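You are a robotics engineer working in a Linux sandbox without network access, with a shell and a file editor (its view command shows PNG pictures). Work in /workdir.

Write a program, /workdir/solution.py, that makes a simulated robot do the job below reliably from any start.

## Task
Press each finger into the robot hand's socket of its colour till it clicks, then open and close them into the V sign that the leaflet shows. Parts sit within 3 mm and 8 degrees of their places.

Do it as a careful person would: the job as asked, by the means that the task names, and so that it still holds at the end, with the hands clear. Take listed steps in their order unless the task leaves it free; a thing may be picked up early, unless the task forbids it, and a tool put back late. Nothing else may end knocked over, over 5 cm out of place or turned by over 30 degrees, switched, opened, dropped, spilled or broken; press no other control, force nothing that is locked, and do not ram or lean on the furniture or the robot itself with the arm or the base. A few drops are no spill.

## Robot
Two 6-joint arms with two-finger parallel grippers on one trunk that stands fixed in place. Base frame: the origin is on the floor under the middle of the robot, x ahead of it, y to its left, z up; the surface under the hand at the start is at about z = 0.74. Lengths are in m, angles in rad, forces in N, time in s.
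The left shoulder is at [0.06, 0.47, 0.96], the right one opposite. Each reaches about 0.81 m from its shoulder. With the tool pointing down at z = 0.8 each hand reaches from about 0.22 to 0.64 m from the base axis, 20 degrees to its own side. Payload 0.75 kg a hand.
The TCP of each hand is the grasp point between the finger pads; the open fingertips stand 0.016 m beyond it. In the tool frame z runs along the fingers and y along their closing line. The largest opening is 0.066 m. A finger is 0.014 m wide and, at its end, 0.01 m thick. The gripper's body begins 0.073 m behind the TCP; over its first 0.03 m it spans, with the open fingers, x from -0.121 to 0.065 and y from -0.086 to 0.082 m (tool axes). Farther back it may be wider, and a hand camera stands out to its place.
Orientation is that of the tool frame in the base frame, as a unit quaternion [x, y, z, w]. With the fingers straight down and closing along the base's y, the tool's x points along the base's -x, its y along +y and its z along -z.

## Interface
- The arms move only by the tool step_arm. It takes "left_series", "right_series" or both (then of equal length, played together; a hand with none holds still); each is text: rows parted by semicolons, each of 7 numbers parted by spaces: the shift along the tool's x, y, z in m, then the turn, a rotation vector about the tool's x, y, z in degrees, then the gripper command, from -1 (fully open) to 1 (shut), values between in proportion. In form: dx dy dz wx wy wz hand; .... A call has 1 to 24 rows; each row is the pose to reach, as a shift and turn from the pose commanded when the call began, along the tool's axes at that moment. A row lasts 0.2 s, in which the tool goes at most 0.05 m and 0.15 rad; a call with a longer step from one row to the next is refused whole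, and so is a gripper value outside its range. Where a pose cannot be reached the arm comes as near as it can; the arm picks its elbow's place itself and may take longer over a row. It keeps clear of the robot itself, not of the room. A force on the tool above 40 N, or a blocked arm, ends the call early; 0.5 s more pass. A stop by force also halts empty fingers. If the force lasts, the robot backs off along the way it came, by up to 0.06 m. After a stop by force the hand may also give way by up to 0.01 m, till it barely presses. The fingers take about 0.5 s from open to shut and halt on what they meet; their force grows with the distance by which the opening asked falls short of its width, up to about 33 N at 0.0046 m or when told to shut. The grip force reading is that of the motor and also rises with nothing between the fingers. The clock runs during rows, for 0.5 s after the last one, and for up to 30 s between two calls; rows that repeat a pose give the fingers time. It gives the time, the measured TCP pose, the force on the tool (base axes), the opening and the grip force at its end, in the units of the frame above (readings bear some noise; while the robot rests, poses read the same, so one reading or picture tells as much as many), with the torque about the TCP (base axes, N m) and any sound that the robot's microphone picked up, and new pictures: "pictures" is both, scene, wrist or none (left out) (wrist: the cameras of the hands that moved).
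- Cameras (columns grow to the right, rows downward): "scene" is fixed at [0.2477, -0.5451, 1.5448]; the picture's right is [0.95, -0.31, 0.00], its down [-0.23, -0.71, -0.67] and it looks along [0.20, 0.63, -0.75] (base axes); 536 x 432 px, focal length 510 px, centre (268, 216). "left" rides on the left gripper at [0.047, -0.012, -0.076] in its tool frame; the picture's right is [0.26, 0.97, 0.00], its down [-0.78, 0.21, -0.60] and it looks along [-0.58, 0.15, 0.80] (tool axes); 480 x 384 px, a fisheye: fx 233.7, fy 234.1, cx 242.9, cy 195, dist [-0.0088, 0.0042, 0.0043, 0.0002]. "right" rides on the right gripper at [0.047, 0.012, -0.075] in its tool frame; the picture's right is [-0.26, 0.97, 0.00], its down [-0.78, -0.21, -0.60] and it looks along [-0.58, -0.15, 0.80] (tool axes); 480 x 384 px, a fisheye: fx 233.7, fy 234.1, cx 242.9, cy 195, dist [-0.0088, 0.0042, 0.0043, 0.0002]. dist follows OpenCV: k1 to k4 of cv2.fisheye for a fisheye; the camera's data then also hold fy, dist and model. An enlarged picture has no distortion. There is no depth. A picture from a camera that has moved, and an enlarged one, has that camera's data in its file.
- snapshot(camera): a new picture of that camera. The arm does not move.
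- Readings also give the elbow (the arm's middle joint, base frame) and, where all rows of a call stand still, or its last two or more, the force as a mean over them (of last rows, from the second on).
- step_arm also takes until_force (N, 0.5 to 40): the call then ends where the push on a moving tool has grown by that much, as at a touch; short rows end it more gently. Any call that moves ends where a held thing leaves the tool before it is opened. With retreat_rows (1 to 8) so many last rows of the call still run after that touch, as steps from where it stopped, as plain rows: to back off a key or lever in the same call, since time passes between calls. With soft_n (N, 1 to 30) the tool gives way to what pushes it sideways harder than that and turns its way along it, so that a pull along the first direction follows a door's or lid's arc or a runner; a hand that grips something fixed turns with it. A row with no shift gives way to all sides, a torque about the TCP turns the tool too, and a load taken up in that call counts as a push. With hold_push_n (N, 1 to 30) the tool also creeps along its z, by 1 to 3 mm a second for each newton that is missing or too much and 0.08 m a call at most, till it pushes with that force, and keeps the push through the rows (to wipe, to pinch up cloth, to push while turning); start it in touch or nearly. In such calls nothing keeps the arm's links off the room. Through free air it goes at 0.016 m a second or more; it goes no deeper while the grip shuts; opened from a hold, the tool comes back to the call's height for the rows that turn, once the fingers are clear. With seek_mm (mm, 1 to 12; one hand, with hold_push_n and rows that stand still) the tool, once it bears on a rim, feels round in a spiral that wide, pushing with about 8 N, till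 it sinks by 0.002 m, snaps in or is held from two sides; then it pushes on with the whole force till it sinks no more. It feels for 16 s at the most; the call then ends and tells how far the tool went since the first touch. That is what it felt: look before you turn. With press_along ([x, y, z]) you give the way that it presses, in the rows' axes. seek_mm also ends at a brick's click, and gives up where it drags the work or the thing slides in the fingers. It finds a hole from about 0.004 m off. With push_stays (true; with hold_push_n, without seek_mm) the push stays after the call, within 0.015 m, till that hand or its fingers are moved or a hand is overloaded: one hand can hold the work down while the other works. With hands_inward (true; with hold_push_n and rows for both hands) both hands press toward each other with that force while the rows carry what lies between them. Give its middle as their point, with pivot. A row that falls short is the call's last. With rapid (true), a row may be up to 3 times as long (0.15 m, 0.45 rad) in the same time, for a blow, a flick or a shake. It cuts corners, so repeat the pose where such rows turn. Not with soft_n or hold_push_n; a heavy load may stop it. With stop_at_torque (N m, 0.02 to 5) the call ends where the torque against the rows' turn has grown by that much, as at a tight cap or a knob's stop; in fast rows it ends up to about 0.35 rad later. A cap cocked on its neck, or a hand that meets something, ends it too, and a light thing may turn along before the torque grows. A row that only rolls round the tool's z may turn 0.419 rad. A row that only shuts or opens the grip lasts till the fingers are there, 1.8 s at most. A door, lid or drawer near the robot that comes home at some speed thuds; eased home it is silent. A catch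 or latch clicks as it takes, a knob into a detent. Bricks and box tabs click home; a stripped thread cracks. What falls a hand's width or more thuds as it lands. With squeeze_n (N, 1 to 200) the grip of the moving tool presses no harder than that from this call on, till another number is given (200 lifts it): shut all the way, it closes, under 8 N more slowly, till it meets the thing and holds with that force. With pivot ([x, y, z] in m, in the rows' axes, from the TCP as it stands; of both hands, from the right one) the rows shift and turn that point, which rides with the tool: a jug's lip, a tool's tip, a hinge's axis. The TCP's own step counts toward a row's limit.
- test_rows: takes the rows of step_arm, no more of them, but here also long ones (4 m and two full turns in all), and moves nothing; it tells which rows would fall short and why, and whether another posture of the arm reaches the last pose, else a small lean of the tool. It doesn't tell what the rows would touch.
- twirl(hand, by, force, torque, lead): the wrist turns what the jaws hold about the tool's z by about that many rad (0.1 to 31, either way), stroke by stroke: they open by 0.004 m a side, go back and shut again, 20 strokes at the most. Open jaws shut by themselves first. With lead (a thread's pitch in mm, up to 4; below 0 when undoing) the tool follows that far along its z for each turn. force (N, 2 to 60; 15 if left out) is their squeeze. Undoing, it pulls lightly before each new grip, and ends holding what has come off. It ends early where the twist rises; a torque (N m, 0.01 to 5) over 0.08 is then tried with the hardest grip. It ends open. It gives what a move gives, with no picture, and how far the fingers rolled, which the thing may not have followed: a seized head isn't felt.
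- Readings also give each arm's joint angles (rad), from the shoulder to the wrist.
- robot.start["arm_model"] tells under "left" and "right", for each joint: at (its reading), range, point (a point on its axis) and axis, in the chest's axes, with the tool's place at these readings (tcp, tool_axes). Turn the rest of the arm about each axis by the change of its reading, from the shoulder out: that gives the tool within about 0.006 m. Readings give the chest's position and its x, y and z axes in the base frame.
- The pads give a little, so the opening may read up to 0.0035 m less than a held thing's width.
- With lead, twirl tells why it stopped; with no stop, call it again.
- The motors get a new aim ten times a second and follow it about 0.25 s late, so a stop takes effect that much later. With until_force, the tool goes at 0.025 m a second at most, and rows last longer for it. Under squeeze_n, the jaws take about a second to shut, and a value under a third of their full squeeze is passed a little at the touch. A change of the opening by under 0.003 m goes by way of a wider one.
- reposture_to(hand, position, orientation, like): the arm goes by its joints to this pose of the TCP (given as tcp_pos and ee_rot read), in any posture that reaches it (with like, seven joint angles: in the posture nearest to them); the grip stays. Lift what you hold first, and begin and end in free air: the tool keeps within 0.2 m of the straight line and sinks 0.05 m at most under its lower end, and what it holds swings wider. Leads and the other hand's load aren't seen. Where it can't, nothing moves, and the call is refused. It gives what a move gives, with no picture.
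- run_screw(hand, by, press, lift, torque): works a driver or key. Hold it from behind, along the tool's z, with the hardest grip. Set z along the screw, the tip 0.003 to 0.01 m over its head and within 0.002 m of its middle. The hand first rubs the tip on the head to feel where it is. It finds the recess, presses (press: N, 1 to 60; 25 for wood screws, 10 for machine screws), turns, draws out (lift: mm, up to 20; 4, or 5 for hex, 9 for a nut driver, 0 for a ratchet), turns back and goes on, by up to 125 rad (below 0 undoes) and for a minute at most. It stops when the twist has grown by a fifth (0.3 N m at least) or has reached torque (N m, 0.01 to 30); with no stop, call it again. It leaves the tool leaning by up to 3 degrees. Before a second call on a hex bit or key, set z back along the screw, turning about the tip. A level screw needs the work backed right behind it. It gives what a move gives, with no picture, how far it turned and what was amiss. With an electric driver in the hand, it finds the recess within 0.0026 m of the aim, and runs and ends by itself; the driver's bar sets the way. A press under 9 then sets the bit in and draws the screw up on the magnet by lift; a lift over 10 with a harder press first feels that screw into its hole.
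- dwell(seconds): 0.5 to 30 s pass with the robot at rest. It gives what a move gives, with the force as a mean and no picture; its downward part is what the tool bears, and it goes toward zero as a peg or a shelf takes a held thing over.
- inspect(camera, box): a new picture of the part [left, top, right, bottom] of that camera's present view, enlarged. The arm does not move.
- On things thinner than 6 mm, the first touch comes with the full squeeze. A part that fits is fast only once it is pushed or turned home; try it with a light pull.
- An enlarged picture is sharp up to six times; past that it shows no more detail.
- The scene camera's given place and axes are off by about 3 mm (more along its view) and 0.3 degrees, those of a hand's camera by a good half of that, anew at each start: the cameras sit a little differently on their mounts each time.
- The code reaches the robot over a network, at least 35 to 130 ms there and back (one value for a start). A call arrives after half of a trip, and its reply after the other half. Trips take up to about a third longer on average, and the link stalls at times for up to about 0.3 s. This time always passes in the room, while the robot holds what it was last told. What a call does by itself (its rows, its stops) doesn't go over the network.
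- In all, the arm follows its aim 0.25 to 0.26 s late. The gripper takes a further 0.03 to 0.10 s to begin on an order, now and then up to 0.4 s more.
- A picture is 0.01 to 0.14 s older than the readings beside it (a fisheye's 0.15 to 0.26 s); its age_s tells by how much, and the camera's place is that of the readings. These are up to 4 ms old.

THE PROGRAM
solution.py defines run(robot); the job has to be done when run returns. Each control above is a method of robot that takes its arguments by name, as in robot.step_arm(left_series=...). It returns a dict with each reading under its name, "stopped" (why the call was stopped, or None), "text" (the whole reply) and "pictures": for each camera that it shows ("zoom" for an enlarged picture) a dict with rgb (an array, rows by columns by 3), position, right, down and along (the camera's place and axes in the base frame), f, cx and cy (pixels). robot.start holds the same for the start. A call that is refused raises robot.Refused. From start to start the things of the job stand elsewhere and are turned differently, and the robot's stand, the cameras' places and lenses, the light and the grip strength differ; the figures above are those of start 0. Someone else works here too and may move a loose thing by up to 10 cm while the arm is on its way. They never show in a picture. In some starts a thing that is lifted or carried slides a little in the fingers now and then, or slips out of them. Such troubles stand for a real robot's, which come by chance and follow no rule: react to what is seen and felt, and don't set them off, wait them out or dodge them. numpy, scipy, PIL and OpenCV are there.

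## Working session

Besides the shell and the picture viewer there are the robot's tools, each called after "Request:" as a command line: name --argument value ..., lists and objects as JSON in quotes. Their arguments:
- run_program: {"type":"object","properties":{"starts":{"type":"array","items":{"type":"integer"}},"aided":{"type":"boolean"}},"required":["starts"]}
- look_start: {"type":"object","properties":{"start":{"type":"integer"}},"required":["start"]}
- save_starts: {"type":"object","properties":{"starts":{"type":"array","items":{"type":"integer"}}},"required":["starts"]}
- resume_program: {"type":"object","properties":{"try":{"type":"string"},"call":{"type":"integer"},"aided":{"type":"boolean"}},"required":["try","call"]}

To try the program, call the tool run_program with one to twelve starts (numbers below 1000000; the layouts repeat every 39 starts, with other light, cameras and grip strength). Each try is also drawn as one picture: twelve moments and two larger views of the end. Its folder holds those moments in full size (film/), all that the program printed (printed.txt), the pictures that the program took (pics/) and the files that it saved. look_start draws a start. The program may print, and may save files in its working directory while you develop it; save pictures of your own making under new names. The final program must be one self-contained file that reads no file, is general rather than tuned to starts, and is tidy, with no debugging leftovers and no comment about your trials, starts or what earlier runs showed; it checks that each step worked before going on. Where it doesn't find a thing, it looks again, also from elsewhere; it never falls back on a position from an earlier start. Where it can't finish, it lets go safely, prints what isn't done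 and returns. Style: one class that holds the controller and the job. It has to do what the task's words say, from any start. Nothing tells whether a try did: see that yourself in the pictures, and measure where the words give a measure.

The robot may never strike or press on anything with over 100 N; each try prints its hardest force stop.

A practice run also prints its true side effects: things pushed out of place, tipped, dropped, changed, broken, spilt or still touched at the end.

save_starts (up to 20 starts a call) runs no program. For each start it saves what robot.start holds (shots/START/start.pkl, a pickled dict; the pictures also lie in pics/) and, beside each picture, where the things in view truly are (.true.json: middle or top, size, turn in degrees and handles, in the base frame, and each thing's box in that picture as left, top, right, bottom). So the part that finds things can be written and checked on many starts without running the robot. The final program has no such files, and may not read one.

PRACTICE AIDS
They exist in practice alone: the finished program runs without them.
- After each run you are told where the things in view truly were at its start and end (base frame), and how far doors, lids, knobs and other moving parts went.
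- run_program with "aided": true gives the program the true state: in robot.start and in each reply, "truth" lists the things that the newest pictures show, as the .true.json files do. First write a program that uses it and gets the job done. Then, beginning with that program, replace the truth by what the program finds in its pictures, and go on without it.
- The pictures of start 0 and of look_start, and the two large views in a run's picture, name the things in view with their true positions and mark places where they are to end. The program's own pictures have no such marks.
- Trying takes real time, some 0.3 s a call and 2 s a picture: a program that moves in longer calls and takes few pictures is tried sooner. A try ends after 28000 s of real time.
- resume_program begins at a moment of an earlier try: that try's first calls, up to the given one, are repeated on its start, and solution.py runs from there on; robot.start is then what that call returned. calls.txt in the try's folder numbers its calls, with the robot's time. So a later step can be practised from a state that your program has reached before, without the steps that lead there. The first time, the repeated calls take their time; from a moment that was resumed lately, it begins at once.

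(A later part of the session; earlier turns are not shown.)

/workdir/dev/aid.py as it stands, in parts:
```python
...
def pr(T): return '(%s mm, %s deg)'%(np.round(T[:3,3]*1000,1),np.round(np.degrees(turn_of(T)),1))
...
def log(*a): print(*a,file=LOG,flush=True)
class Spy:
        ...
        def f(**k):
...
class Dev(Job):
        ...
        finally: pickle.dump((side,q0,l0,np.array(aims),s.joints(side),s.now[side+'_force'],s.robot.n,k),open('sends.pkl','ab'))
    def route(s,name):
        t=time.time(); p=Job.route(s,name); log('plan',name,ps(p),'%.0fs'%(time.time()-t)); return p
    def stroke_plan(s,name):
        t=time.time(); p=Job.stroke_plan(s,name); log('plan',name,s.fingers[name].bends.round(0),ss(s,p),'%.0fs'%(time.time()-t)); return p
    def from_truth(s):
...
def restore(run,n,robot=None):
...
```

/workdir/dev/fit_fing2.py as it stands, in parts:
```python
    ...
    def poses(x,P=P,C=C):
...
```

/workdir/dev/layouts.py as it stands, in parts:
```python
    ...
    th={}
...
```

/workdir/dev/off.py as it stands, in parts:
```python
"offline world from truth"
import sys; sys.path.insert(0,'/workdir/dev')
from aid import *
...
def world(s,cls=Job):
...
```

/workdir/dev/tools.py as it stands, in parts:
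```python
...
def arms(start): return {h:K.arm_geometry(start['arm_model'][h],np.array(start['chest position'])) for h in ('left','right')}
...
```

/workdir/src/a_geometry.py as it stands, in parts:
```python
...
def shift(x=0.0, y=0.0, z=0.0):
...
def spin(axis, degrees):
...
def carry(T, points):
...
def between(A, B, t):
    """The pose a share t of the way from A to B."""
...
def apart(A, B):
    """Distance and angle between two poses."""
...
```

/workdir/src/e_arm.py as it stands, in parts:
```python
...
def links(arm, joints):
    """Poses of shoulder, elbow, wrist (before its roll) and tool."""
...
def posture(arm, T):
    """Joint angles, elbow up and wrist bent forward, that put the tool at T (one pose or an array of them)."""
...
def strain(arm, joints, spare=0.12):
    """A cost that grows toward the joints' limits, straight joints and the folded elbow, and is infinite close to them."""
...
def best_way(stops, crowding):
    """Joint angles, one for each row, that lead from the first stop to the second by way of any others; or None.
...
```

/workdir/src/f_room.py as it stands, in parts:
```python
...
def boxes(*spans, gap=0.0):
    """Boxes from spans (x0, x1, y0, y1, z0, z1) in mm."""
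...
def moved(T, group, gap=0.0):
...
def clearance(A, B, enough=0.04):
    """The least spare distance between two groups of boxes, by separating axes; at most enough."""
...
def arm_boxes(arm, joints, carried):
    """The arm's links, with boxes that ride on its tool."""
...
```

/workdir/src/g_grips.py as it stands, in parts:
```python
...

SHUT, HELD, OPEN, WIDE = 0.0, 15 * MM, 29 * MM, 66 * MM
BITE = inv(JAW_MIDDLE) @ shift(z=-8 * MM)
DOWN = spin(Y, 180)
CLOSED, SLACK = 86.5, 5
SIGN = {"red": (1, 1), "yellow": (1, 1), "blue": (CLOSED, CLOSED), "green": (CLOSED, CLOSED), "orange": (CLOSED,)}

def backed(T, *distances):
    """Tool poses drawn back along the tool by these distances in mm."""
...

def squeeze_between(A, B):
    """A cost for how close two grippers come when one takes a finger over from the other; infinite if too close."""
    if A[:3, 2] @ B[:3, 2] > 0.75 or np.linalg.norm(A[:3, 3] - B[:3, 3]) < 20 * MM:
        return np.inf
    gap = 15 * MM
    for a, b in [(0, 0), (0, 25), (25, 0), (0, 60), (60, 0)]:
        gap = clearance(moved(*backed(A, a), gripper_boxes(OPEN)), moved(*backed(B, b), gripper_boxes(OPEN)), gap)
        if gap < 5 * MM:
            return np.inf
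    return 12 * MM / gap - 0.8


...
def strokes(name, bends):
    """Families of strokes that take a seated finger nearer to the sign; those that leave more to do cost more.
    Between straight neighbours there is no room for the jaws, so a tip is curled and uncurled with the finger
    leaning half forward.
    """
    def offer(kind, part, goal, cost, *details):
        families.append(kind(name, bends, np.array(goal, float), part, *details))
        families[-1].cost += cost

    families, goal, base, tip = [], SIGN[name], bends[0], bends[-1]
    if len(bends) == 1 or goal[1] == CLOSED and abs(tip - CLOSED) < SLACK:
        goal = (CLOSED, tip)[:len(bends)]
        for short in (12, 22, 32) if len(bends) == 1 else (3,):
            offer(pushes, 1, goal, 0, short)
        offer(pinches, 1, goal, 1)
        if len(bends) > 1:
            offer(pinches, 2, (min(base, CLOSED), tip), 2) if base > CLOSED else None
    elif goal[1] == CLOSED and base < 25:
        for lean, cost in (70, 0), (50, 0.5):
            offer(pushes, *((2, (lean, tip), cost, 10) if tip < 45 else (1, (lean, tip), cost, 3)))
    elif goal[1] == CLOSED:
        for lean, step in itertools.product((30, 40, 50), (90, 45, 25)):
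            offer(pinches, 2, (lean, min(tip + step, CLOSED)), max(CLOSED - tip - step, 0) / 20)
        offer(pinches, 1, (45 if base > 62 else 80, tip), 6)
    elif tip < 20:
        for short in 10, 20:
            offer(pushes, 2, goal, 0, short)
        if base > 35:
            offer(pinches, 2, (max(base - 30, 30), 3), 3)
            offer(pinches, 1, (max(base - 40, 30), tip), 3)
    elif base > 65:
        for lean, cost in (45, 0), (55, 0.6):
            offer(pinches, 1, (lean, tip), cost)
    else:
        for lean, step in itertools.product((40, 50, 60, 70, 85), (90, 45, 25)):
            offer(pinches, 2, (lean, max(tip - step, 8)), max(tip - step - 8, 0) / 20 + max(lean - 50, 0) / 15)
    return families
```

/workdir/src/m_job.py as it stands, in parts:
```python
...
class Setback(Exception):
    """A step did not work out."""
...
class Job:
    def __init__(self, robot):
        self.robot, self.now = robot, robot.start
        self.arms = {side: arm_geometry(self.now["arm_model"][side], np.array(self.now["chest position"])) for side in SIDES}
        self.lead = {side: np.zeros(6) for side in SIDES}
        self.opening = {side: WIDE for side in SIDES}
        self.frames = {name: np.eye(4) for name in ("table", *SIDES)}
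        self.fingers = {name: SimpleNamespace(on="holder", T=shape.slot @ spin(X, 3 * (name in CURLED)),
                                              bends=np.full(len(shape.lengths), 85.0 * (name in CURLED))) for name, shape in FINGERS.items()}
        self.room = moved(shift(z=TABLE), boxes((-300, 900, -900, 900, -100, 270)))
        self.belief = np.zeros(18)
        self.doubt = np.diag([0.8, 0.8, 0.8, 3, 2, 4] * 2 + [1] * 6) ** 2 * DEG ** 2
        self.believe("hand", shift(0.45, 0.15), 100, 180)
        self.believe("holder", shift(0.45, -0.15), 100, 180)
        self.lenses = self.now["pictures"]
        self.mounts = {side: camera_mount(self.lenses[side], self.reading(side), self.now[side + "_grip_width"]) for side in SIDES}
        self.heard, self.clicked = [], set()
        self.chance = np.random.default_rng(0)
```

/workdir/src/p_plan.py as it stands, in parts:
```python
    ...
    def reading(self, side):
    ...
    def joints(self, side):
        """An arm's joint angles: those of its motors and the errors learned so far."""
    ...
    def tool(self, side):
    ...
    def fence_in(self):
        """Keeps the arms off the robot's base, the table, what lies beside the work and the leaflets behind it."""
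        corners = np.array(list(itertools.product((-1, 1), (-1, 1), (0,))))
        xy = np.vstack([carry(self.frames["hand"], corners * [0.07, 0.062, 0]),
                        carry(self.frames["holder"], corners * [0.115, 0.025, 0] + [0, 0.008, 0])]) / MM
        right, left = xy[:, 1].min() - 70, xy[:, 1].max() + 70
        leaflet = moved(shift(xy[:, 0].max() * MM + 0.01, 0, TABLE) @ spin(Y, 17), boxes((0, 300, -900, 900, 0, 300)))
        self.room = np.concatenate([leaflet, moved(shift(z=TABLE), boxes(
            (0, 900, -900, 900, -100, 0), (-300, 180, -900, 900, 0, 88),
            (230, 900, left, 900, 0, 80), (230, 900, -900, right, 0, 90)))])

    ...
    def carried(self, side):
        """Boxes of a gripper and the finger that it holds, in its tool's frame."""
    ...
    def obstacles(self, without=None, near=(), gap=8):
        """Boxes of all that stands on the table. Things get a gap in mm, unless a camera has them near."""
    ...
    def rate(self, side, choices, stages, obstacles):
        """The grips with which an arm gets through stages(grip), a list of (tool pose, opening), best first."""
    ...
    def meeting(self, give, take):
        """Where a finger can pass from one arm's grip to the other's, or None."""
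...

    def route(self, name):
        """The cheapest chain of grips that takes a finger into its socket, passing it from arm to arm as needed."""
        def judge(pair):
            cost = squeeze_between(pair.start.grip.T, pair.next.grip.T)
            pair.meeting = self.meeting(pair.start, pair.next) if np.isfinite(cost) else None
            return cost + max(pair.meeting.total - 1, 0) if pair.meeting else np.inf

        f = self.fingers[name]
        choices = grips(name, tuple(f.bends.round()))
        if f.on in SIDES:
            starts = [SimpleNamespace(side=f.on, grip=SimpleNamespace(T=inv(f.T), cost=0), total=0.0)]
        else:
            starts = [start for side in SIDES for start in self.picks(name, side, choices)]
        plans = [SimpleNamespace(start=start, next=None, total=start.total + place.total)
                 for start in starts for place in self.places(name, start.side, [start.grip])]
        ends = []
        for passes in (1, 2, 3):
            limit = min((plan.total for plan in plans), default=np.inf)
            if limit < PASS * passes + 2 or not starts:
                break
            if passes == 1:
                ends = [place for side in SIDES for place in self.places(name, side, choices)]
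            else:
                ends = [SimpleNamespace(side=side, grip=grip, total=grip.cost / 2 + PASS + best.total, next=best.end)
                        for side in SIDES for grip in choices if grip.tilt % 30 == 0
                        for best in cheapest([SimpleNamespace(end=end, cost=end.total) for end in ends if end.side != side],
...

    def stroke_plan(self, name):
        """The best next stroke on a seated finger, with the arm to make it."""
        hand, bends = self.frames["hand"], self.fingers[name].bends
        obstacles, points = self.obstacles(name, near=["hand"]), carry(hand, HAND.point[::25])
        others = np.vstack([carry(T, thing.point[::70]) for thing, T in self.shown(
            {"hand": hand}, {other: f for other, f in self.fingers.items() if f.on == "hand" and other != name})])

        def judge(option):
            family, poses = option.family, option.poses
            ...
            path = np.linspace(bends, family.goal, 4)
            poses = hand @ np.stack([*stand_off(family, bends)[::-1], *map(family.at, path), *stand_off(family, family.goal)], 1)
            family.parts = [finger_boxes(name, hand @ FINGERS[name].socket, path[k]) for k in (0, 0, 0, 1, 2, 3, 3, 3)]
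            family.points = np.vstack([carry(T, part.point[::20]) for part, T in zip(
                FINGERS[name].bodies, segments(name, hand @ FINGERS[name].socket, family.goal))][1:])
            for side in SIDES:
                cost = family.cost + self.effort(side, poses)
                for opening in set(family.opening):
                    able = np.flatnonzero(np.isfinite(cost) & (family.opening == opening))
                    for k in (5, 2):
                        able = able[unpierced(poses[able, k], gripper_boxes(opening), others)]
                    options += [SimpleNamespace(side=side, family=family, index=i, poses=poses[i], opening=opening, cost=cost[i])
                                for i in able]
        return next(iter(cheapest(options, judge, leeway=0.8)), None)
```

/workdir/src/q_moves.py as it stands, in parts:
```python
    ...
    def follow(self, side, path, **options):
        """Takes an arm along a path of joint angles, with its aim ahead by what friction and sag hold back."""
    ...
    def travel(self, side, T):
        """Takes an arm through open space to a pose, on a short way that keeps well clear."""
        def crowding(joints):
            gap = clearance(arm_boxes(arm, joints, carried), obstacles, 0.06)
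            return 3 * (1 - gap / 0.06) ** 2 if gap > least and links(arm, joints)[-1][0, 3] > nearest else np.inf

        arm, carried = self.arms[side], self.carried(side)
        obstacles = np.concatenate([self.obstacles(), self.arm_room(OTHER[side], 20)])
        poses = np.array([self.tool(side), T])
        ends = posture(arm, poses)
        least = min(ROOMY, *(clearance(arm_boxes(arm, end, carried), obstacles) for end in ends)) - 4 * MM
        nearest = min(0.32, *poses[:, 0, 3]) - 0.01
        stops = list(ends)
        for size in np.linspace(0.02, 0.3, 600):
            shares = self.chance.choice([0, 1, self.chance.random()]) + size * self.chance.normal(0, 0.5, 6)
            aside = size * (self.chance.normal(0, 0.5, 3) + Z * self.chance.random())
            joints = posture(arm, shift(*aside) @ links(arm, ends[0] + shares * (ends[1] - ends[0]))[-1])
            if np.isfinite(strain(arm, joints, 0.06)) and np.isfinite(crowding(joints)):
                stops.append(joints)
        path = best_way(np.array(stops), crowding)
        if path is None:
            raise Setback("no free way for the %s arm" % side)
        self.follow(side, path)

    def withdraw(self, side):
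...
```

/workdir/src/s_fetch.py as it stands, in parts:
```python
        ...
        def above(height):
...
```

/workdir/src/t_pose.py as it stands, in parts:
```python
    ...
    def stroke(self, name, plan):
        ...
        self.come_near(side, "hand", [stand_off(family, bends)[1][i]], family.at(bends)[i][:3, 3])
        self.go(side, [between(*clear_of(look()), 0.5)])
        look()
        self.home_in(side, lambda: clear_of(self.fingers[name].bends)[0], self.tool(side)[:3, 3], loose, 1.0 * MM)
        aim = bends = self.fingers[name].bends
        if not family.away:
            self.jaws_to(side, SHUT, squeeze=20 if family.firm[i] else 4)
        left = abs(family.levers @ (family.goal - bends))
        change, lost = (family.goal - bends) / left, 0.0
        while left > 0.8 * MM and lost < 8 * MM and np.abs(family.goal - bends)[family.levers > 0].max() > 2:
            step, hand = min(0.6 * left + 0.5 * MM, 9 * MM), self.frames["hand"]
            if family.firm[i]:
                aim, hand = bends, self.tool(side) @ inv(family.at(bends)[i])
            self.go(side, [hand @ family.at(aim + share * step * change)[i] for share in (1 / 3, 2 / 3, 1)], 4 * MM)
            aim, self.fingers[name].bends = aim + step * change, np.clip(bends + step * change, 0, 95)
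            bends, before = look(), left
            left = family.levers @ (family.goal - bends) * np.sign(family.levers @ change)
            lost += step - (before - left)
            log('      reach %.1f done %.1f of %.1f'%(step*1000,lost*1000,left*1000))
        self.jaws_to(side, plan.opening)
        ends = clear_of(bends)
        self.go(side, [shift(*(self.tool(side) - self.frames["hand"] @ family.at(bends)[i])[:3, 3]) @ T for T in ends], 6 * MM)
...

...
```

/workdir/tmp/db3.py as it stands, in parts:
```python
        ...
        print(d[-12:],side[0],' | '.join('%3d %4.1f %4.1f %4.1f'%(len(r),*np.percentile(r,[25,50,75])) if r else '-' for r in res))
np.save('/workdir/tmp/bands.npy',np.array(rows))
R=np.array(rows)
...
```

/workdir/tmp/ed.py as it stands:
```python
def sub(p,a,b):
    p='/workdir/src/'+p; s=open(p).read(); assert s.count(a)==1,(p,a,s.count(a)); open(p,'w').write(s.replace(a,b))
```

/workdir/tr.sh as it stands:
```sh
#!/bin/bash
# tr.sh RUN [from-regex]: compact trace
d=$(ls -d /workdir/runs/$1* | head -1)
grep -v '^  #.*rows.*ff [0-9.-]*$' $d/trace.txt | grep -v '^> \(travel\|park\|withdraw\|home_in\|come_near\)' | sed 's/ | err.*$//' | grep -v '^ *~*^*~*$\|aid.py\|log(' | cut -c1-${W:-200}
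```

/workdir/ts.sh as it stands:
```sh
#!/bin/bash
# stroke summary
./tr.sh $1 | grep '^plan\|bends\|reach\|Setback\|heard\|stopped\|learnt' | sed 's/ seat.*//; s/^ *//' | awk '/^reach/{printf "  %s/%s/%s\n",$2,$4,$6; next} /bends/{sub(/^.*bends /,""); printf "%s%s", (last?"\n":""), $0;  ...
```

```bash
cd /workdir; for s in 59 72 48; do echo == $s; ./ts.sh 026_start$s | awk '/^plan green \[/{f=1} f' | head -32 | cut -c1-150; done
```

```text
== 59
plan green [0. 0.] 1.7 L t10@159s push2 70,0 4s
learnt left [-1.3 -0.1 -0.2 3.8 0.8 1.3] hand [398.5 75.4 -18.2] [([0.4, 0.079], -18.0)]
[0. 0.2] [0.0, 0.0] ; [0. 0.2] [0.0, 0.0] ; [0. 0.2] [0.0, 0.0] ; [7.4 0.2] [8.6, 0.0] ; 9.0/-0.3/79.1
[15.6 0.2] [16.0, 0.1] ; 9.0/-1.7/68.7
[23.4 0. ] [24.7, 0.2] ; 9.0/-2.4/58.9
[31. 0.4] [31.0, 0.2] ; 9.0/-3.3/49.1
[37.9 0.3] [37.6, 0.3] ; 9.0/-2.9/40.4
[46.4 0.7] [45.7, 0.4] ; 9.0/-4.8/29.5
[54. 0.7] [52.7, 0.4] ; 9.0/-5.4/20.0
[59.3 1.8] [57.7, 0.5] ; 9.0/-3.6/12.7
[66.1 0. ] [64.9, 0.6] ; 8.1/-3.2/5.0
[66.6 0.2] [66.0, 0.6] ; 3.5/-0.4/4.3
[74.6 0. ] [72.1, 0.7] ; 3.1/-7.3/-5.6
[75.1 3.5] [72.4, 0.8] ; 
plan green [75. 4.] 2.3 R t102@-68 pinchy2 30,86 1s
learnt right [ 1. 0.2 0.2 -4. 0.4 -5.5] hand [398.2 75.6 -18.3] [([0.4, 0.079], -18.0)]
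[71.2 1.9] [72.4, 0.8] ; [71.3 2.5] [72.4, 0.8] ; [72. 0.9] [72.4, 0.8] ; [64. 18.4] [71.1, 3.3] ; 9.0/-0.1/35.8
[57.5 33.3] [64.6, 18.1] ; 9.0/1.0/27.9
[54.8 37.4] [57.3, 34.6] ; 9.0/7.8/25.8
[44.2 42.7] [42.4, 57.8] ; 9.0/14.1/23.0
[46.3 59.5] [47.4, 59.1] ; 
plan green [46. 59.] 1.7 R t25@-104 pinchx2 30,84 2s
learnt right [ 1. 0.2 0.2 -4. 0.4 -5.5] hand [398.3 75.1 -18.2] [([0.4, 0.079], -18.0)]
[47.3 60.9] [47.4, 59.1] ; [47.2 61.3] [47.4, 59.1] ; [47.4 60.5] [47.4, 59.1] ; [36.9 74.6] [37.0, 73.4] ; 8.0/0.7/5.2
[32.2 81.7] [32.3, 80.2] ; 3.6/0.5/1.4
[30.9 83.7] [31.1, 81.9] ; 1.4/0.9/0.4
[30.9 84. ] [31.0, 81.9] ; 
plan green [31. 84.] 1.7 L t32@-160w push1 86,83 3s
learnt left [-1.3 -0.1 -0.3 3.8 0.8 1.3] hand [398. 75.5 -18.2] [([0.4, 0.079], -18.0)]
[31.6 81.9] [31.0, 81.9] ; [29.3 82.3] [31.0, 81.9] ; [30.2 81.8] [31.0, 81.9] ; [42.3 81.7] [43.7, 81.9] ; 9.0/1.2/28.7
[61.4 82.7] [63.4, 82.0] ; 9.0/-2.3/16.3
[75.9 81.9] [76.9, 82.0] ; 9.0/-2.7/6.9
== 72
plan green [3. 0.] 1.9 L t0@80s push2 70,0 9s
learnt left [-2. -0.1 -0.2 3.1 0.9 1.3] hand [442. 226.1 151.9] [([0.439, 0.223], 151.0)]
[1.7 0.1] [3.0, 0.1] ; [2.3 0.1] [3.0, 0.1] ; [2.5 0.1] [3.0, 0.1] ; [9.2 0. ] [10.8, 0.1] ; 9.0/0.6/76.7
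[19.1 0.3] [18.8, 0.2] ; 9.0/-3.1/64.1
[25.7 0.1] [24.1, 0.2] ; 9.0/-2.2/56.0
[32.3 0. ] [31.7, 0.3] ; 9.0/-1.5/47.7
[39.7 0. ] [38.6, 0.4] ; 9.0/-1.8/38.3
[45.7 0. ] [45.9, 0.4] ; 9.0/-0.5/30.7
[52.7 0.6] [54.1, 0.5] ; 9.0/-0.6/21.6
[58.5 0. ] [60.6, 0.5] ; 9.0/1.3/14.5
[67.6 0.2] [67.7, 0.6] ; 9.0/-1.2/3.0
[69.2 1.1] [68.6, 0.7] ; 2.3/-1.4/0.4
[70.4 0. ] [69.0, 0.8] ; 
plan green [70. 0.] 1.8 L t46@-82 pinchx2 30,86 1s
learnt left [-2. -0.1 -0.2 3.1 0.9 1.3] hand [441.9 226. 152. ] [([0.439, 0.223], 151.0)]
[72.1 0. ] [69.0, 0.8] ; [71.1 0. ] [69.0, 0.8] ; [72.6 0. ] [69.0, 0.8] ; [72.5 0. ] [69.0, 0.8] ; [65.7 13.4] [65.1, 12.4] ; 9.0/1.9/38.4
[60.1 24.3] [58.3, 27.2] ; 9.0/5.2/32.7
[52.5 41. ] [51.2, 41.8] ; 9.0/5.5/23.9
[48. 54.8] [46.7, 55.2] ; 9.0/7.2/16.6
[38.8 71.7] [38.4, 70.9] ; 9.0/7.3/7.8
[34. 81.2] [34.5, 79.5] ; 5.2/7.5/2.8
[31.8 85.2] [31.9, 83.4] ; 2.2/7.6/0.7
[31.7 85.7] [31.7, 83.6] ; 
plan green [32. 86.] 2.8 L t20@-140w push1 86,85 5s
learnt left [-2. -0. -0.2 3.1 0.9 1.3] hand [442.2 226.1 152.1] [([0.439, 0.223], 151.0)]
[32. 86.6] [31.7, 83.6] ; [32.1 85.1] [31.7, 83.6] ; [32.1 86.2] [31.7, 83.6] ; [43.4 81.7] [35.4, 83.6] ; 9.0/1.6/28.0
[58.4 83.8] [57.0, 83.6] ; 9.0/0.9/18.2
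[70.4 82.6] [68.4, 83.6] ; 9.0/2.1/10.5
[80.7 81.6] [78.4, 83.6] ; 6.8/2.2/3.7
[91.8 80.9] [89.0, 83.6] ; 2.7/-2.3/-3.5
[93.5 80.3] [89.8, 83.6] ; 
plan green [93. 80.] NONE 1s
== 48
plan green [0. 0.] 1.5 L t10@-160s push2 70,0 3s
learnt left [ 0.1 0.5 -0.9 0.4 -1. 0.5] hand [475.8 204.4 -54.2] [([0.47, 0.207], -54.0)]
[0. 0.2] [0.0, 0.5] ; [0. 0.2] [0.0, 0.5] ; [0. 0.2] [0.0, 0.5] ; [5.5 0.2] [5.6, 0.6] ; 9.0/2.1/81.4
[14.3 0.2] [14.4, 0.6] ; 9.0/-0.1/70.3
[23.3 0.2] [23.0, 0.7] ; 9.0/-2.3/59.0
[30. 0.] [30.1, 0.8] ; 9.0/-1.7/50.6
[37.3 0. ] [37.1, 0.8] ; 9.0/-2.0/41.3
[44.9 0.6] [43.7, 0.9] ; 9.0/-2.8/31.5
[50.1 0.5] [50.8, 0.9] ; 9.0/-0.4/25.0
[57. 0.6] [57.9, 1.0] ; 9.0/-0.1/16.2
[62.7 2.9] [65.8, 1.1] ; 9.0/0.4/7.7
[66.6 3.3] [71.0, 1.1] ; 5.1/0.4/2.6
[66.7 2.9] [71.2, 1.2] ; 2.1/2.5/2.6
[67.3 2.4] [72.6, 1.3] ; 2.1/4.1/2.1
[68.2 2.3] [73.5, 1.3] ; 1.8/4.9/1.1
[71.5 2.7] [75.8, 1.4] ; 1.2/1.7/-3.3
[71.8 10.8] [77.2, 1.5] ; 
plan green [72. 11.] 1.7 L t36@-82 pinchx2 30,86 2s
learnt left [ 0.1 0.5 -0.9 0.4 -1. 0.5] hand [475.9 204.4 -54.2] [([0.47, 0.207], -54.0)]
[74.6 7.9] [77.2, 1.5] ; [75. 7.5] [77.2, 1.5] ; [75.2 7.6] [77.2, 1.5] ; [70.8 18.3] [74.8, 9.9] ; 9.0/3.4/35.9
[65.3 28.4] [63.7, 28.2] ; 9.0/7.1/30.5
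[53.7 46.6] [51.1, 47.8] ; 9.0/6.5/21.0
[50.4 56.9] [48.4, 57.4] ; 9.0/10.1/15.5
[50.5 57.3] [48.3, 57.6] ; 
plan green [50. 57.] 1.4 L t33@-100 pinchx2 30,82 2s
learnt left [ 0.1 0.5 -0.9 0.4 -1. 0.5] hand [476.1 204.2 -54.1] [([0.469, 0.206], -54.0)]
[50.3 56.2] [48.3, 57.6] ; [50.5 56.1] [48.3, 57.6] ; [50.9 54.1] [48.3, 57.6] ; [51.1 54.2] [48.3, 57.6] ; [51. 54.8] [48.3, 57.6] ; [40.1 68.6] [38.
[32.9 78.4] [32.2, 79.5] ; 4.8/1.4/2.0
[31.5 82.1] [31.1, 81.4] ; 1.7/1.2/0.1
[32. 82.8] [31.0, 81.5] ; 
plan green [32. 83.] 1.7 L t20@-160w push1 86,82 2s
learnt left [ 0.1 0.5 -0.9 0.4 -1. 0.5] hand [476. 204. -53.9] [([0.469, 0.206], -53.0)]
```

```bash
cd /workdir; export OMP_NUM_THREADS=1 OPENBLAS_NUM_THREADS=1; cat > tmp/t20.py <<'E'
import sys; sys.path.insert(0,'/workdir/dev')
from off import *
j=restore('026_start64',452)
T=j.reading('left'); print(pr(T)); print(T.round(2)); print(j.now['left_elbow'], j.joints('left'))
B=arm_boxes(j.arms['left'],posture(j.arms['left'],T),j.carried('left'))
C=np.array(list(itertools.product((-1,1),repeat=3)))
for b in B[16:]:
    P=carry(b,C*b[3,:3]); print(P.min(0).round(3),P.max(0).round(3))
print([l[:3,3] for l in links(j.arms['left'],posture(j.arms['left'],T))])
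j=restore('026_start74',212)
print(pr(j.tool('left')))
p=Job.route(j,'green'); T=p.meeting.T@p.start.grip.T; print(pr(T), posture(j.arms['left'],T), j.joints('left'), strain(j.arms['left'],j.joints('left'),0.0))
try: Job.travel(j,'left',T)
except Exception as e: print(repr(e))
E
timeout 500 python3 tmp/t20.py; grep -h "robot's body\|itself\|other arm" runs/*/trace.txt | cut -c1-260 | head -20
```

```text
([328.6 109.6 852. ] mm, [  5.6 100.8 -11.4] deg)
[[-0.2   0.18  0.96  0.33]
 [-0.04  0.98 -0.19  0.11]
 [-0.98 -0.08 -0.19  0.85]
 [ 0.    0.    0.    1.  ]]
[0.1115, 0.2517, 1.167] [ 1.3518  0.6207  2.152  -1.951   1.2637  2.7973]
[0.215 0.038 0.838] [0.277 0.213 0.898]
[0.205 0.042 0.832] [0.257 0.215 0.91 ]
[0.215 0.097 0.8  ] [0.257 0.151 0.845]
[0.212 0.099 0.931] [0.284 0.167 0.997]
[0.193 0.104 0.842] [0.246 0.161 0.947]
[0.102 0.095 0.836] [0.217 0.19  0.933]
[0.325 0.097 0.828] [0.344 0.117 0.838]
[0.327 0.1   0.814] [0.341 0.112 0.829]
[0.325 0.097 0.837] [0.345 0.119 0.855]
[0.326 0.099 0.855] [0.348 0.122 0.904]
[0.014 0.209 0.919] [0.157 0.518 1.206]
[0.064 0.097 0.857] [0.183 0.303 1.201]
[array([0.0601, 0.4701, 0.96  ]), array([0.1112, 0.2526, 1.1689]), array([0.136 , 0.1472, 0.8892]), array([0.3286, 0.1096, 0.852 ])]
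([ 327.2   58.2 1043. ] mm, [ 92.7 -54.7  46.6] deg)
([287.5  22.4 985.6] mm, [-92.1  78.9 -99.7] deg) [ 1.4488  0.3443  1.9908 -1.8386  1.0977 -1.7987] [0.6999 0.0928 2.0581 1.805  0.8264 1.4488] 0.1617781251815181
Setback('no free way for the left arm')
  #312 t=499 R rows 12 p [ 0.3382 -0.2199  0.8953] F [0.9, 2.1, 2.7] w 28.8 ff 0.0 right hand out of reach, approached as far as the arm can: row 6 (row 6: the arm would meet the robot's body; short by 0.006 m and 0.07 rad)
  #314 t=501 R rows 12 p [ 0.338  -0.2202  0.8948] F [0.3, 1.2, 2.1] w 28.8 ff 0.1 right hand out of reach, approached as far as the arm can: row 1 (row 1: the arm would meet the robot's body; short by 0.005 m and 0.052 rad)
  #316 t=502 R rows 11 p [ 0.3379 -0.2205  0.8948] F [0.3, 0.5, 2.9] w 28.8 ff 0.0 right hand out of reach, approached as far as the arm can: row 1 (row 1: the arm would meet the robot's body; short by 0.005 m and 0.052 rad)
  #319 t=504 R rows 20 p [ 0.3377 -0.2207  0.8944] F [0.1, -0.3, 2.3] w 28.8 ff 0.1 right hand out of reach, approached as far as the arm can: row 2 (row 2: the arm would meet the robot's body; short by 0.005 m and 0.052 rad)
  #320 t=505 R rows 20 p [ 0.3378 -0.2208  0.8941] F [-0.3, 0.2, 2.9] w 28.8 ff 0.0 right hand out of reach, approached as far as the arm can: row 2 (row 2: the arm would meet the robot's body; short by 0.006 m and 0.052 rad)
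  #321 t=506 R rows 20 p [ 0.3377 -0.2209  0.8939] F [0.4, -0.1, 2.7] w 28.8 ff 0.1 right hand out of reach, approached as far as the arm can: row 2 (row 2: the arm would meet the robot's body; short by 0.005 m and 0.052 rad)
  #322 t=507 R rows 20 p [ 0.3377 -0.221   0.8938] F [-0.6, -0.2, 2.8] w 28.8 ff 0.1 right hand out of reach, approached as far as the arm can: row 2 (row 2: the arm would meet the robot's body; short by 0.005 m and 0.052 rad)
  #324 t=508 R rows 20 p [ 0.3376 -0.2211  0.8936] F [-0.7, -0.5, 2.6] w 28.8 ff 0.0 right hand out of reach, approached as far as the arm can: row 2 (row 2: the arm would meet the robot's body; short by 0.005 m and 0.052 rad)
  #325 t=510 R rows 20 p [ 0.3374 -0.2213  0.8935] F [0.1, -0.2, 2.6] w 28.8 ff 0.0 right hand out of reach, approached as far as the arm can: row 2 (row 2: the arm would meet the robot's body; short by 0.005 m and 0.052 rad)
  #326 t=511 R rows 20 p [ 0.3374 -0.2214  0.8934] F [-0.4, -0.1, 2.2] w 28.8 ff 0.0 right hand out of reach, approached as far as the arm can: row 2 (row 2: the arm would meet the robot's body; short by 0.005 m and 0.052 rad)
  #327 t=512 R rows 20 p [ 0.3373 -0.2214  0.8933] F [-1.0, -1.1, 2.1] w 28.8 ff 0.1 right hand out of reach, approached as far as the arm can: row 2 (row 2: the arm would meet the robot's body; short by 0.005 m and 0.052 rad)
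  #329 t=513 R rows 20 p [ 0.3373 -0.2215  0.8931] F [-0.4, 0.2, 2.9] w 28.8 ff 0.0 right hand out of reach, approached as far as the arm can: row 2 (row 2: the arm would meet the robot's body; short by 0.005 m and 0.052 rad)
  #330 t=514 R rows 20 p [ 0.3372 -0.2215  0.893 ] F [-0.6, 1.1, 1.8] w 28.8 ff 0.2 right hand out of reach, approached as far as the arm can: row 2 (row 2: the arm would meet the robot's body; short by 0.005 m and 0.052 rad)
  #331 t=515 R rows 20 p [ 0.3372 -0.2216  0.8926] F [-0.4, -0.3, 1.9] w 28.8 ff 0.0 right hand out of reach, approached as far as the arm can: row 2 (row 2: the arm would meet the robot's body; short by 0.005 m and 0.052 rad)
  #332 t=516 R rows 20 p [ 0.3372 -0.2217  0.8925] F [-0.6, -0.6, 1.6] w 28.8 ff 0.1 right hand out of reach, approached as far as the arm can: row 2 (row 2: the arm would meet the robot's body; short by 0.005 m and 0.052 rad)
  #334 t=518 R rows 20 p [ 0.3371 -0.2217  0.8924] F [0.7, -0.6, 1.6] w 28.8 ff 0.1 right hand out of reach, approached as far as the arm can: row 2 (row 2: the arm would meet the robot's body; short by 0.004 m and 0.052 rad)
  #335 t=519 R rows 20 p [ 0.3371 -0.2217  0.8923] F [0.1, -0.4, 1.7] w 28.8 ff 0.0 right hand out of reach, approached as far as the arm can: row 2 (row 2: the arm would meet the robot's body; short by 0.005 m and 0.052 rad)
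  #336 t=520 R rows 20 p [ 0.3372 -0.2217  0.8923] F [0.1, 0.1, 2.7] w 28.8 ff 0.0 right hand out of reach, approached as far as the arm can: row 2 (row 2: the arm would meet the robot's body; short by 0.005 m and 0.052 rad)
  #337 t=521 R rows 20 p [ 0.3372 -0.2217  0.8922] F [0.2, -1.0, 2.1] w 28.8 ff 0.0 right hand out of reach, approached as far as the arm can: row 2 (row 2: the arm would meet the robot's body; short by 0.005 m and 0.052 rad)
  #339 t=522 R rows 20 p [ 0.3372 -0.2217  0.8922] F [0.8, -0.4, 2.0] w 28.8 ff 0.0 right hand out of reach, approached as far as the arm can: row 2 (row 2: the arm would meet the robot's body; short by 0.006 m and 0.052 rad)
```

View /workdir/runs/026_start64/film.png

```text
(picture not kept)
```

```bash
cd /workdir; export OMP_NUM_THREADS=1 OPENBLAS_NUM_THREADS=1; cat > tmp/e1.py <<'E'
import sys; sys.path.insert(0,'/workdir/tmp')
from ed import sub
sub('m_job.py','boxes((-300, 900, -900, 900, -100, 270)))','boxes((-300, 900, -900, 900, -100, 102), (220, 900, -900, 900, 0, 220)))')
sub('p_plan.py','(-300, 180, -900, 900, 0, 88)','(-300, 185, -900, 900, 0, 102)')
sub('q_moves.py','''        nearest = min(0.32, *poses[:, 0, 3]) - 0.01
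        stops = list(ends)
        for size in np.linspace(0.02, 0.3, 600):
            shares = self.chance.choice([0, 1, self.chance.random()]) + size * self.chance.normal(0, 0.5, 6)
            aside = size * (self.chance.normal(0, 0.5, 3) + Z * self.chance.random())
            joints = posture(arm, shift(*aside) @ links(arm, ends[0] + shares * (ends[1] - ends[0]))[-1])
            if np.isfinite(strain(arm, joints, 0.06)) and np.isfinite(crowding(joints)):
                stops.append(joints)
        path = best_way(np.array(stops), crowding)
        if path is None:
            raise Setback("no free way for the %s arm" % side)
        self.follow(side, path)
''','''        for nearest in min(0.32, *poses[:, 0, 3]) - np.array([0.01, 0.04, 0.08]):
            stops = list(ends)
            for size in np.linspace(0.02, 0.3, 600):
                shares = self.chance.choice([0, 1, self.chance.random()]) + size * self.chance.normal(0, 0.5, 6)
                aside = size * (self.chance.normal(0, 0.5, 3) + Z * self.chance.random())
                joints = posture(arm, shift(*aside) @ links(arm, ends[0] + shares * (ends[1] - ends[0]))[-1])
                if np.isfinite(strain(arm, joints, 0.06)) and np.isfinite(crowding(joints)):
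                    stops.append(joints)
            path = best_way(np.array(stops), crowding)
            if path is not None:
                return self.follow(side, path)
        raise Setback("no free way for the %s arm" % side)
''')
E
python3 tmp/e1.py; cat > tmp/t20.py <<'E'
import sys; sys.path.insert(0,'/workdir/dev')
from off import *
j=restore('026_start74',212)
p=Job.route(j,'green'); T=p.meeting.T@p.start.grip.T
j.follow=lambda side,path: print(len(path), np.array([links(j.arms[side],q)[-1][:3,3] for q in path[::5]]).round(2).tolist())
for k in range(3):
    t=time.time()
    try: Job.travel(j,'left',T)
    except Exception as e: print(repr(e))
    print(time.time()-t)
E
timeout 500 python3 tmp/t20.py; ./ts.sh 026_start42 | awk '/^plan orange \[/{f=1} f' | head -20 | cut -c1-150; ./ts.sh 026_start53 | awk '/^plan yellow \[/{f=1} /^plan green \[/{f=0} f' | head -50 | cut -c1-150
```

```text
71 [[0.33, 0.07, 1.04], [0.33, 0.11, 1.01], [0.29, 0.11, 0.98], [0.27, 0.13, 0.96], [0.26, 0.15, 0.93], [0.25, 0.17, 0.92], [0.26, 0.2, 0.91], [0.28, 0.21, 0.91], [0.3, 0.22, 0.93], [0.32, 0.22, 0.95], [0.35, 0.22, 0.98], [0.34, 0.17, 1.01], [0.32, 0.11, 1.03], [0.28, 0.05, 1.06], [0.29, 0.02, 0.99]]
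38.32405471801758
77 [[0.33, 0.06, 1.05], [0.33, 0.09, 1.11], [0.32, 0.11, 1.1], [0.3, 0.11, 1.07], [0.28, 0.13, 1.04], [0.28, 0.15, 1.01], [0.28, 0.17, 0.99], [0.3, 0.2, 0.98], [0.31, 0.22, 0.98], [0.34, 0.24, 0.99], [0.35, 0.24, 1.0], [0.36, 0.21, 1.01], [0.36, 0.17, 1.02], [0.34, 0.11, 1.03], [0.3, 0.05, 1.05], [0.29, 0.03, 1.0]]
17.725374460220337
78 [[0.33, 0.05, 1.06], [0.34, 0.04, 1.13], [0.33, 0.04, 1.16], [0.32, 0.04, 1.12], [0.31, 0.04, 1.09], [0.31, 0.05, 1.07], [0.32, 0.06, 1.06], [0.33, 0.07, 1.05], [0.35, 0.07, 1.06], [0.36, 0.06, 1.08], [0.37, 0.06, 1.1], [0.37, 0.04, 1.13], [0.36, 0.02, 1.17], [0.33, -0.0, 1.21], [0.32, 0.01, 1.09], [0.3, 0.04, 1.01]]
23.394131660461426
plan orange [0.] 3.3 R t45@-59w push1 86 2s
learnt right [ 0.6 0.2 -0.4 -0.5 -0.3 2.3] hand [351.8 139.6 -17.3] [([0.354, 0.136], -17.0)]
[0.] [None, 0.0] ; [0.] [None, 0.0] ; [0.] [None, 0.0] ; [9.5] [None, 9.4] ; 9.0/1.2/63.5
[22.9] [None, 23.5] ; 9.0/-0.9/52.4
[33.2] [None, 33.5] ; 9.0/-0.3/43.9
[47.] [None, 46.8] ; 9.0/-2.8/32.5
[52.8] [None, 52.4] ; 9.0/1.5/27.8
[65.4] [None, 64.7] ; 9.0/0.1/17.4
[69.4] [None, 68.0] ; 9.0/5.8/14.1
[91.8] [None, 91.1] ; 8.9/-3.7/-4.4
[94.] [None, 94.6] ; 
plan orange [94.] NONE 0s
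SETBACK no way to reach the orange finger
learnt left [ 0.9 0.1 -0.5 -3.1 1.3 1.6] hand [352.1 138.9 -17.3] [([0.354, 0.136], -17.0)]
learnt right [ 0.6 0.2 -0.3 -0.5 -0.3 2.3] holder [ 455.8 -164.9 -125.1] [([0.462, -0.171], -125.0)]
plan orange [94.] NONE 1s
SETBACK no way to reach the orange finger
learnt left [ 0.9 0.1 -0.5 -3.1 1.3 1.6] hand [352. 138.6 -17.3] [([0.354, 0.136], -17.0)]
learnt right [ 0.6 0.2 -0.3 -0.5 -0.3 2.3] holder [ 456.1 -164.8 -125. ] [([0.462, -0.171], -125.0)]
plan orange [94.] NONE 1s
plan yellow [88. 83.] 1.4 R t21@-109 pinchx1 45,82 0s
learnt right [-0.4 -0.2 -0.1 -1.1 -0.3 -3.2] hand [464.3 6.1 -35.7] [([0.457, 0.011], -35.0)]
[90.3 81.4] [87.6, 84.0] ; [90.5 81.6] [87.6, 84.0] ; [90.1 81.8] [87.6, 84.0] ; [87.2 81.4] [84.6, 84.0] ; 9.0/6.7/33.2
[69.6 81.4] [67.0, 84.0] ; 9.0/1.9/19.4
[59.3 81.4] [56.6, 84.0] ; 9.0/2.8/11.2
[49.3 81.4] [46.2, 84.0] ; 7.2/2.2/3.4
[45.8 81.9] [43.3, 84.0] ; 2.5/2.0/0.6
[45.7 80.9] [43.0, 84.0] ; 
plan yellow [46. 81.] 2.4 R t50@-27 pinchy2 40,8 1s
learnt right [-0.4 -0.1 -0.1 -1.1 -0.3 -3.2] hand [464.2 6.4 -35.7] [([0.457, 0.011], -35.0)]
[44.9 81.6] [43.0, 84.0] ; [45. 81.4] [43.0, 84.0] ; [45.4 80.8] [43.0, 84.0] ; [45.3 80.6] [43.0, 84.0] ; [44.5 59.5] [41.7, 64.6] ; 9.0/-2.9/29.2
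[44. 43.6] [41.4, 47.7] ; 9.0/-3.0/20.2
[43.3 27.4] [40.7, 30.9] ; 9.0/-3.1/11.0
[44.6 9.7] [41.9, 16.6] ; 7.1/-6.1/1.0
[44.4 15.6] [43.7, 16.6] ; 
plan yellow [44. 16.] 2.0 R t45@-60w push2 1,1 2s
learnt right [-0.4 -0.1 -0.1 -1.1 -0.3 -3.1] hand [463.7 6.3 -35.6] [([0.457, 0.011], -35.0)]
[43.5 17.6] [43.7, 16.6] ; [43.2 18.1] [43.7, 16.6] ; [44.3 16.3] [43.7, 16.6] ; [39.7 13. ] [37.9, 16.6] ; 9.0/0.6/61.0
[33.8 11.4] [31.4, 16.5] ; 9.0/0.4/51.8
[27.2 9.2] [23.7, 16.5] ; 9.0/-1.1/41.3
[19.3 11.2] [17.2, 16.4] ; 9.0/-1.8/31.6
[12.8 10.9] [10.6, 16.4] ; 9.0/-2.1/22.4
[ 5.3 12.1] [4.0, 16.3] ; 9.0/-2.7/12.7
[0.4 9.5] [-0.0, 12.1] ; 8.1/-3.0/4.3
[0. 5.4] [-0.0, 6.6] ; 3.1/-2.9/1.3
[0. 4.1] [-0.0, 5.4] ; 1.3/-2.5/0.5
[0.5 3. ] [0.0, 5.1] ; 
```

```bash
cd /workdir; export OMP_NUM_THREADS=1 OPENBLAS_NUM_THREADS=1; cat > tmp/e2.py <<'E'
import sys; sys.path.insert(0,'/workdir/tmp')
from ed import sub
# strokes
sub('g_grips.py','SIGN = {"red": (1, 1), "yellow": (1, 1),','SIGN = {"red": (0, 0), "yellow": (0, 0),')
sub('g_grips.py','''    if len(bends) == 1 or goal[1] == CLOSED and abs(tip - CLOSED) < SLACK:
        goal = (CLOSED, tip)[:len(bends)]
        for short in (12, 22, 32) if len(bends) == 1 else (3,):
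            offer(pushes, 1, goal, 0, short)
        offer(pinches, 1, goal, 1)
        if len(bends) > 1:
            offer(pinches, 2, (min(base, CLOSED), tip), 2) if base > CLOSED else None
''','''    if len(bends) == 1:
        for short in 12, 22, 32:
            offer(pushes, 1, goal, 0, short)
        offer(pinches, 1, goal, 1)
    elif goal[1] == CLOSED and abs(tip - CLOSED) < (SLACK + 2 if base > 62 else SLACK - 1):
        offer(pushes, 1, (CLOSED, tip), 0, 3)
        offer(pinches, 1, (CLOSED, tip), 1)
''')
sub('g_grips.py','''        for lean, step in itertools.product((30, 40, 50), (90, 45, 25)):
            offer(pinches, 2, (lean, min(tip + step, CLOSED)), max(CLOSED - tip - step, 0) / 20)
''','''        for lean, curl in itertools.product((30, 40, 50), [CLOSED + 1] + [tip + step for step in (45, 25) if tip + step < 75]):
            offer(pinches, 2, (lean, curl), (CLOSED + 1 - curl) / 20)
''')
sub('g_grips.py','''        for lean, step in itertools.product((40, 50, 60, 70, 85), (90, 45, 25)):
            offer(pinches, 2, (lean, max(tip - step, 8)), max(tip - step - 8, 0) / 20 + max(lean - 50, 0) / 15)
''','''        for lean, curl in itertools.product((40, 50, 60, 70, 85), [8] + [tip - step for step in (45, 25) if tip - step > 12]):
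            offer(pinches, 2, (lean, curl), (curl - 8) / 20 + max(lean - 50, 0) / 15)
''')
sub('g_grips.py','''def squeeze_between(A, B):''','''def palm_grips(bare):
    """The tool poses, in the hand's frame, at which the jaws can hold its palm: from the side or, while it is bare, from above."""
    spots = [(-33, -52, tilt, 3) for tilt in range(-100, -30, 10)] + [(2, -18, tilt, 0) for tilt in range(-60, 61, 10) if bare]
    return [SimpleNamespace(T=shift(x * MM, 0, z * MM) @ spin(Y, tilt) @ spin(Z, flip) @ DOWN @ BITE, hangs=not cost,
                            cost=cost + abs(tilt) / 40) for x, z, tilt, cost in spots for flip in (0, 180)]


def squeeze_between(A, B):''')
sub('g_grips.py','SHUT, HELD, OPEN, WIDE = 0.0, 15 * MM, 29 * MM, 66 * MM','SHUT, HELD, OPEN, AJAR, WIDE = 0.0, 15 * MM, 29 * MM, 48 * MM, 66 * MM')
sub('p_plan.py','def stroke_plan(self, name):','def stroke_plan(self, name, limit=np.inf):')
sub('p_plan.py','able = np.flatnonzero(np.isfinite(cost) & (family.opening == opening))','able = np.flatnonzero((cost < limit) & (family.opening == opening))')
sub('p_plan.py','def route(self, name):','def route(self, name, limit=np.inf):')
sub('p_plan.py','limit = min((plan.total for plan in plans), default=np.inf)','limit = min([limit] + [plan.total for plan in plans])')
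sub('t_pose.py','''        change, lost = (family.goal - bends) / left, 0.0
''','''        change, lost, wound = (family.goal - bends) / left, 0.0, 0.0
        loose[name] = (0, 0, np.where(np.arange(len(bends)) < family.part, 5, 0.3))
''')
sub('t_pose.py','''step, hand = min(0.6 * left + 0.5 * MM, 9 * MM), self.frames["hand"]''','''step, hand = np.clip(0.55 * (left - wound) + 0.5 * MM, MM, 9 * MM), self.frames["hand"]''')
sub('t_pose.py','''            lost += step - (before - left)
''','''            lag = step - (before - left)
            lost, wound = lost + lag, max(wound / 2 + lag, 0)
''')
E
python3 tmp/e2.py; cat > src/p_plan2.py <<'E'

    def hold_for(self, place):
        """The best way to hold the hand's palm and move it to a place, or None."""
        options, here = {}, self.frames["hand"]
        choices = palm_grips(all(f.on != "hand" for f in self.fingers.values()))
        for self.frames["hand"] in place, between(here, place, 0.5), here:
            for side in set(SIDES) - {f.on for f in self.fingers.values()}:
                for option in self.rate(side, choices, lambda grip: [(T, AJAR) for T in backed(self.frames["hand"] @ grip.T, 0, 40)],
                                        self.obstacles(near=["hand"])):
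                    options.setdefault((side, id(option.grip)), []).append(option)
        return min((max(found, key=lambda o: o.total) for found in options.values() if len(found) == 3),
                   key=lambda o: o.total, default=None)

    def rehearsal(self, order):
        """What is left of the job with this order of fingers: (planner, usual cost, finger, all fingers' states before)."""
        fingers, steps = dict(self.fingers), []
        for name in order:
            if name not in self.clicked:
                steps.append((self.route, 6.5, name, fingers))
                fingers = {**fingers, name: SimpleNamespace(on="hand", T=FINGERS[name].socket, bends=fingers[name].bends)}
        for name in SIGN:
            while np.abs(fingers[name].bends - SIGN[name]).max() > SLACK + 2:
                steps.append((self.stroke_plan, 3, name, fingers))
                bends = strokes(name, fingers[name].bends)[0].goal
                fingers = {**fingers, name: SimpleNamespace(on="hand", T=FINGERS[name].socket, bends=bends)}
        return steps

    def other_places(self):
        """Free places for the hand near where it stands, each with a cost for taking it there."""
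        here, places = self.frames["hand"], []
        in_the_way = np.concatenate([self.room[:-1], moved(self.frames["holder"], HOLDER_BOXES, 15)])
        for distance, way, turn in itertools.product((0, 0.04, 0.09, 0.14), range(0, 360, 45), (0, -14, 14, -25, 25, -50, 50)):
            T = shift(*distance * spin(Z, way)[:3, 0]) @ here @ spin(Z, turn)
            away, turned = apart(self.home, T)
            if (distance or turn and not way) and min(0.37, here[0, 3]) <= T[0, 3] and all(
                    clearance(moved(between(here, T, t), HAND_BOXES), in_the_way) > min(clearance(moved(here, HAND_BOXES), in_the_way), 0) - MM
                    for t in (0.3, 0.6, 1)):
                places.append((2.5 + distance / 0.06 + abs(turn) / 40 + 6 * (away > 0.043 or turned > 26 * DEG), T))
        return sorted(places, key=lambda place: place[0])

    def foresee(self):
        """The place for the hand and the order of the fingers with which the arms get through the job most easily."""
        def excess(steps, total, known):
            def key(step):
                return step[2], *((f.on, *f.bends) for f in step[3].values())

            for step in sorted(steps, key=lambda step: -stumbles.get(key(step), 0)):
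                planner, usual, name, self.fingers = step
                if key(step) not in known:
                    plan = planner(name, usual + best.total - cost)
                    known[key(step)] = max(plan.total - usual, 0) if plan else np.inf
                    stumbles[key(step)] = 0.7 * stumbles.get(key(step), 0) + min(known[key(step)], 3)
                total += known[key(step)]
                if total >= best.total:
                    break
            return total

        here, fingers, stumbles = self.frames["hand"], self.fingers, {}
        rehearsals = [self.rehearsal(order) for order in ORDERS]
        best = SimpleNamespace(total=18, place=here, order=ORDERS[0])
        for cost, place in [(0, here)] + self.other_places():
            self.frames["hand"], self.fingers, known = here, fingers, {}
            if cost + 1 < best.total and (place is here or self.hold_for(place)):
                self.frames["hand"] = place
                for order, steps in zip(ORDERS, rehearsals):
                    total = excess(steps, cost, known) if cost + 0.5 < best.total else np.inf
                    if total < best.total:
                        best = SimpleNamespace(total=total, place=place, order=order)
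                        log('   better %.1f'%total, pr(inv(here)@place), (place-here)[:2,3].round(2), order[0],order[3], ' '.join('%s %.1f'%(k[0][:2],v) for k,v in known.items() if v>0.2))
        self.frames["hand"], self.fingers = here, fingers
        return best
E
python3 - <<'E'
import sys; sys.path.insert(0,'/workdir/tmp')
from ed import sub
sub('p_plan.py','''        self.room = np.concatenate([leaflet, moved(shift(z=TABLE), boxes(
            (0, 900, -900, 900, -100, 0), (-300, 185, -900, 900, 0, 102),
            (230, 900, left, 900, 0, 80), (230, 900, -900, right, 0, 90)))])''','''        self.room = np.concatenate([leaflet, moved(shift(z=TABLE), boxes(
            (-300, 185, -900, 900, 0, 102), (230, 900, left, 900, 0, 80), (230, 900, -900, right, 0, 90),
            (0, 900, -900, 900, -100, 0)))])''')
s=open('/workdir/dev/aid.py').read()
s=s.replace('''    def route(s,name):
        t=time.time(); p=Job.route(s,name); log(''','''    def route(s,name,*a):
        t=time.time(); p=Job.route(s,name,*a); a or log(''').replace('''    def stroke_plan(s,name):
        t=time.time(); p=Job.stroke_plan(s,name); log(''','''    def stroke_plan(s,name,*a):
        t=time.time(); p=Job.stroke_plan(s,name,*a); a or log(''')
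open('/workdir/dev/aid.py','w').write(s)
E
cat > tmp/t21.py <<'E'
import sys; sys.path.insert(0,'/workdir/dev')
from off import *
import resource
for s in eval(sys.argv[1]):
    j=world(s); j.home=j.frames['hand']; t=time.time(); print('start',s,flush=True)
    b=j.foresee(); print('=> %d total %.1f %.0fs mem %d'%(s,b.total,time.time()-t,resource.getrusage(0).ru_maxrss/1000),flush=True)
E
(timeout 3000 python3 tmp/t21.py "[5,13,12,17,30,32,10,15,0,1,2,3,4,6,7,8,9,11,14]" > tmp/f1.txt 2>&1 &) ; (timeout 3000 python3 tmp/t21.py "[18,24,38,16,19,20,21,22,23,25,26,27,28,29,31,33,34,35,36,37]" > tmp/f2.txt 2>&1 &); sleep 560; cat tmp/f1.txt tmp/f2.txt
```

```text
start 5
   better 11.5 ([0. 0. 0.] mm, [ 0.  0. 25.] deg) [0. 0.] blue red or 2.3 ye 3.9 ye 0.8 gr 1.2
   better 11.5 ([ 7.6 39.3  0. ] mm, [ 0.  0. 14.] deg) [-0.03  0.03] blue red or 4.7 ye 2.9
   better 7.4 ([-22.4  33.2   0. ] mm, [ 0.  0. 14.] deg) [-0.04  0.  ] blue red or 0.7 ye 2.8 gr 0.3
start 18
   better 6.8 ([40.  0.  0.] mm, [  0.   0. -14.] deg) [0.   0.04] blue red or 2.6 ye 0.6
   better 6.8 ([40.  0.  0.] mm, [  0.   0. -14.] deg) [0.   0.04] orange green or 2.6 ye 0.6 or inf or 2.6
   better 6.5 ([40.  0.  0.] mm, [  0.   0. -25.] deg) [0.   0.04] blue red or 2.6
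=> 18 total 6.5 153s mem 426
start 24
   better 9.6 ([ 31.1 -25.2   0. ] mm, [0. 0. 0.] deg) [0.03 0.03] blue red or 3.0 ye 2.6 gr 0.4 or 0.2
   better 6.5 ([39.8  4.2  0. ] mm, [0. 0. 0.] deg) [0.   0.04] blue red or 1.8 ye 1.1 or 0.2
   better 4.1 ([39.8  4.2  0. ] mm, [ 0.  0. 14.] deg) [0.   0.04] blue red ye 0.4
=> 24 total 4.1 204s mem 444
start 38
```

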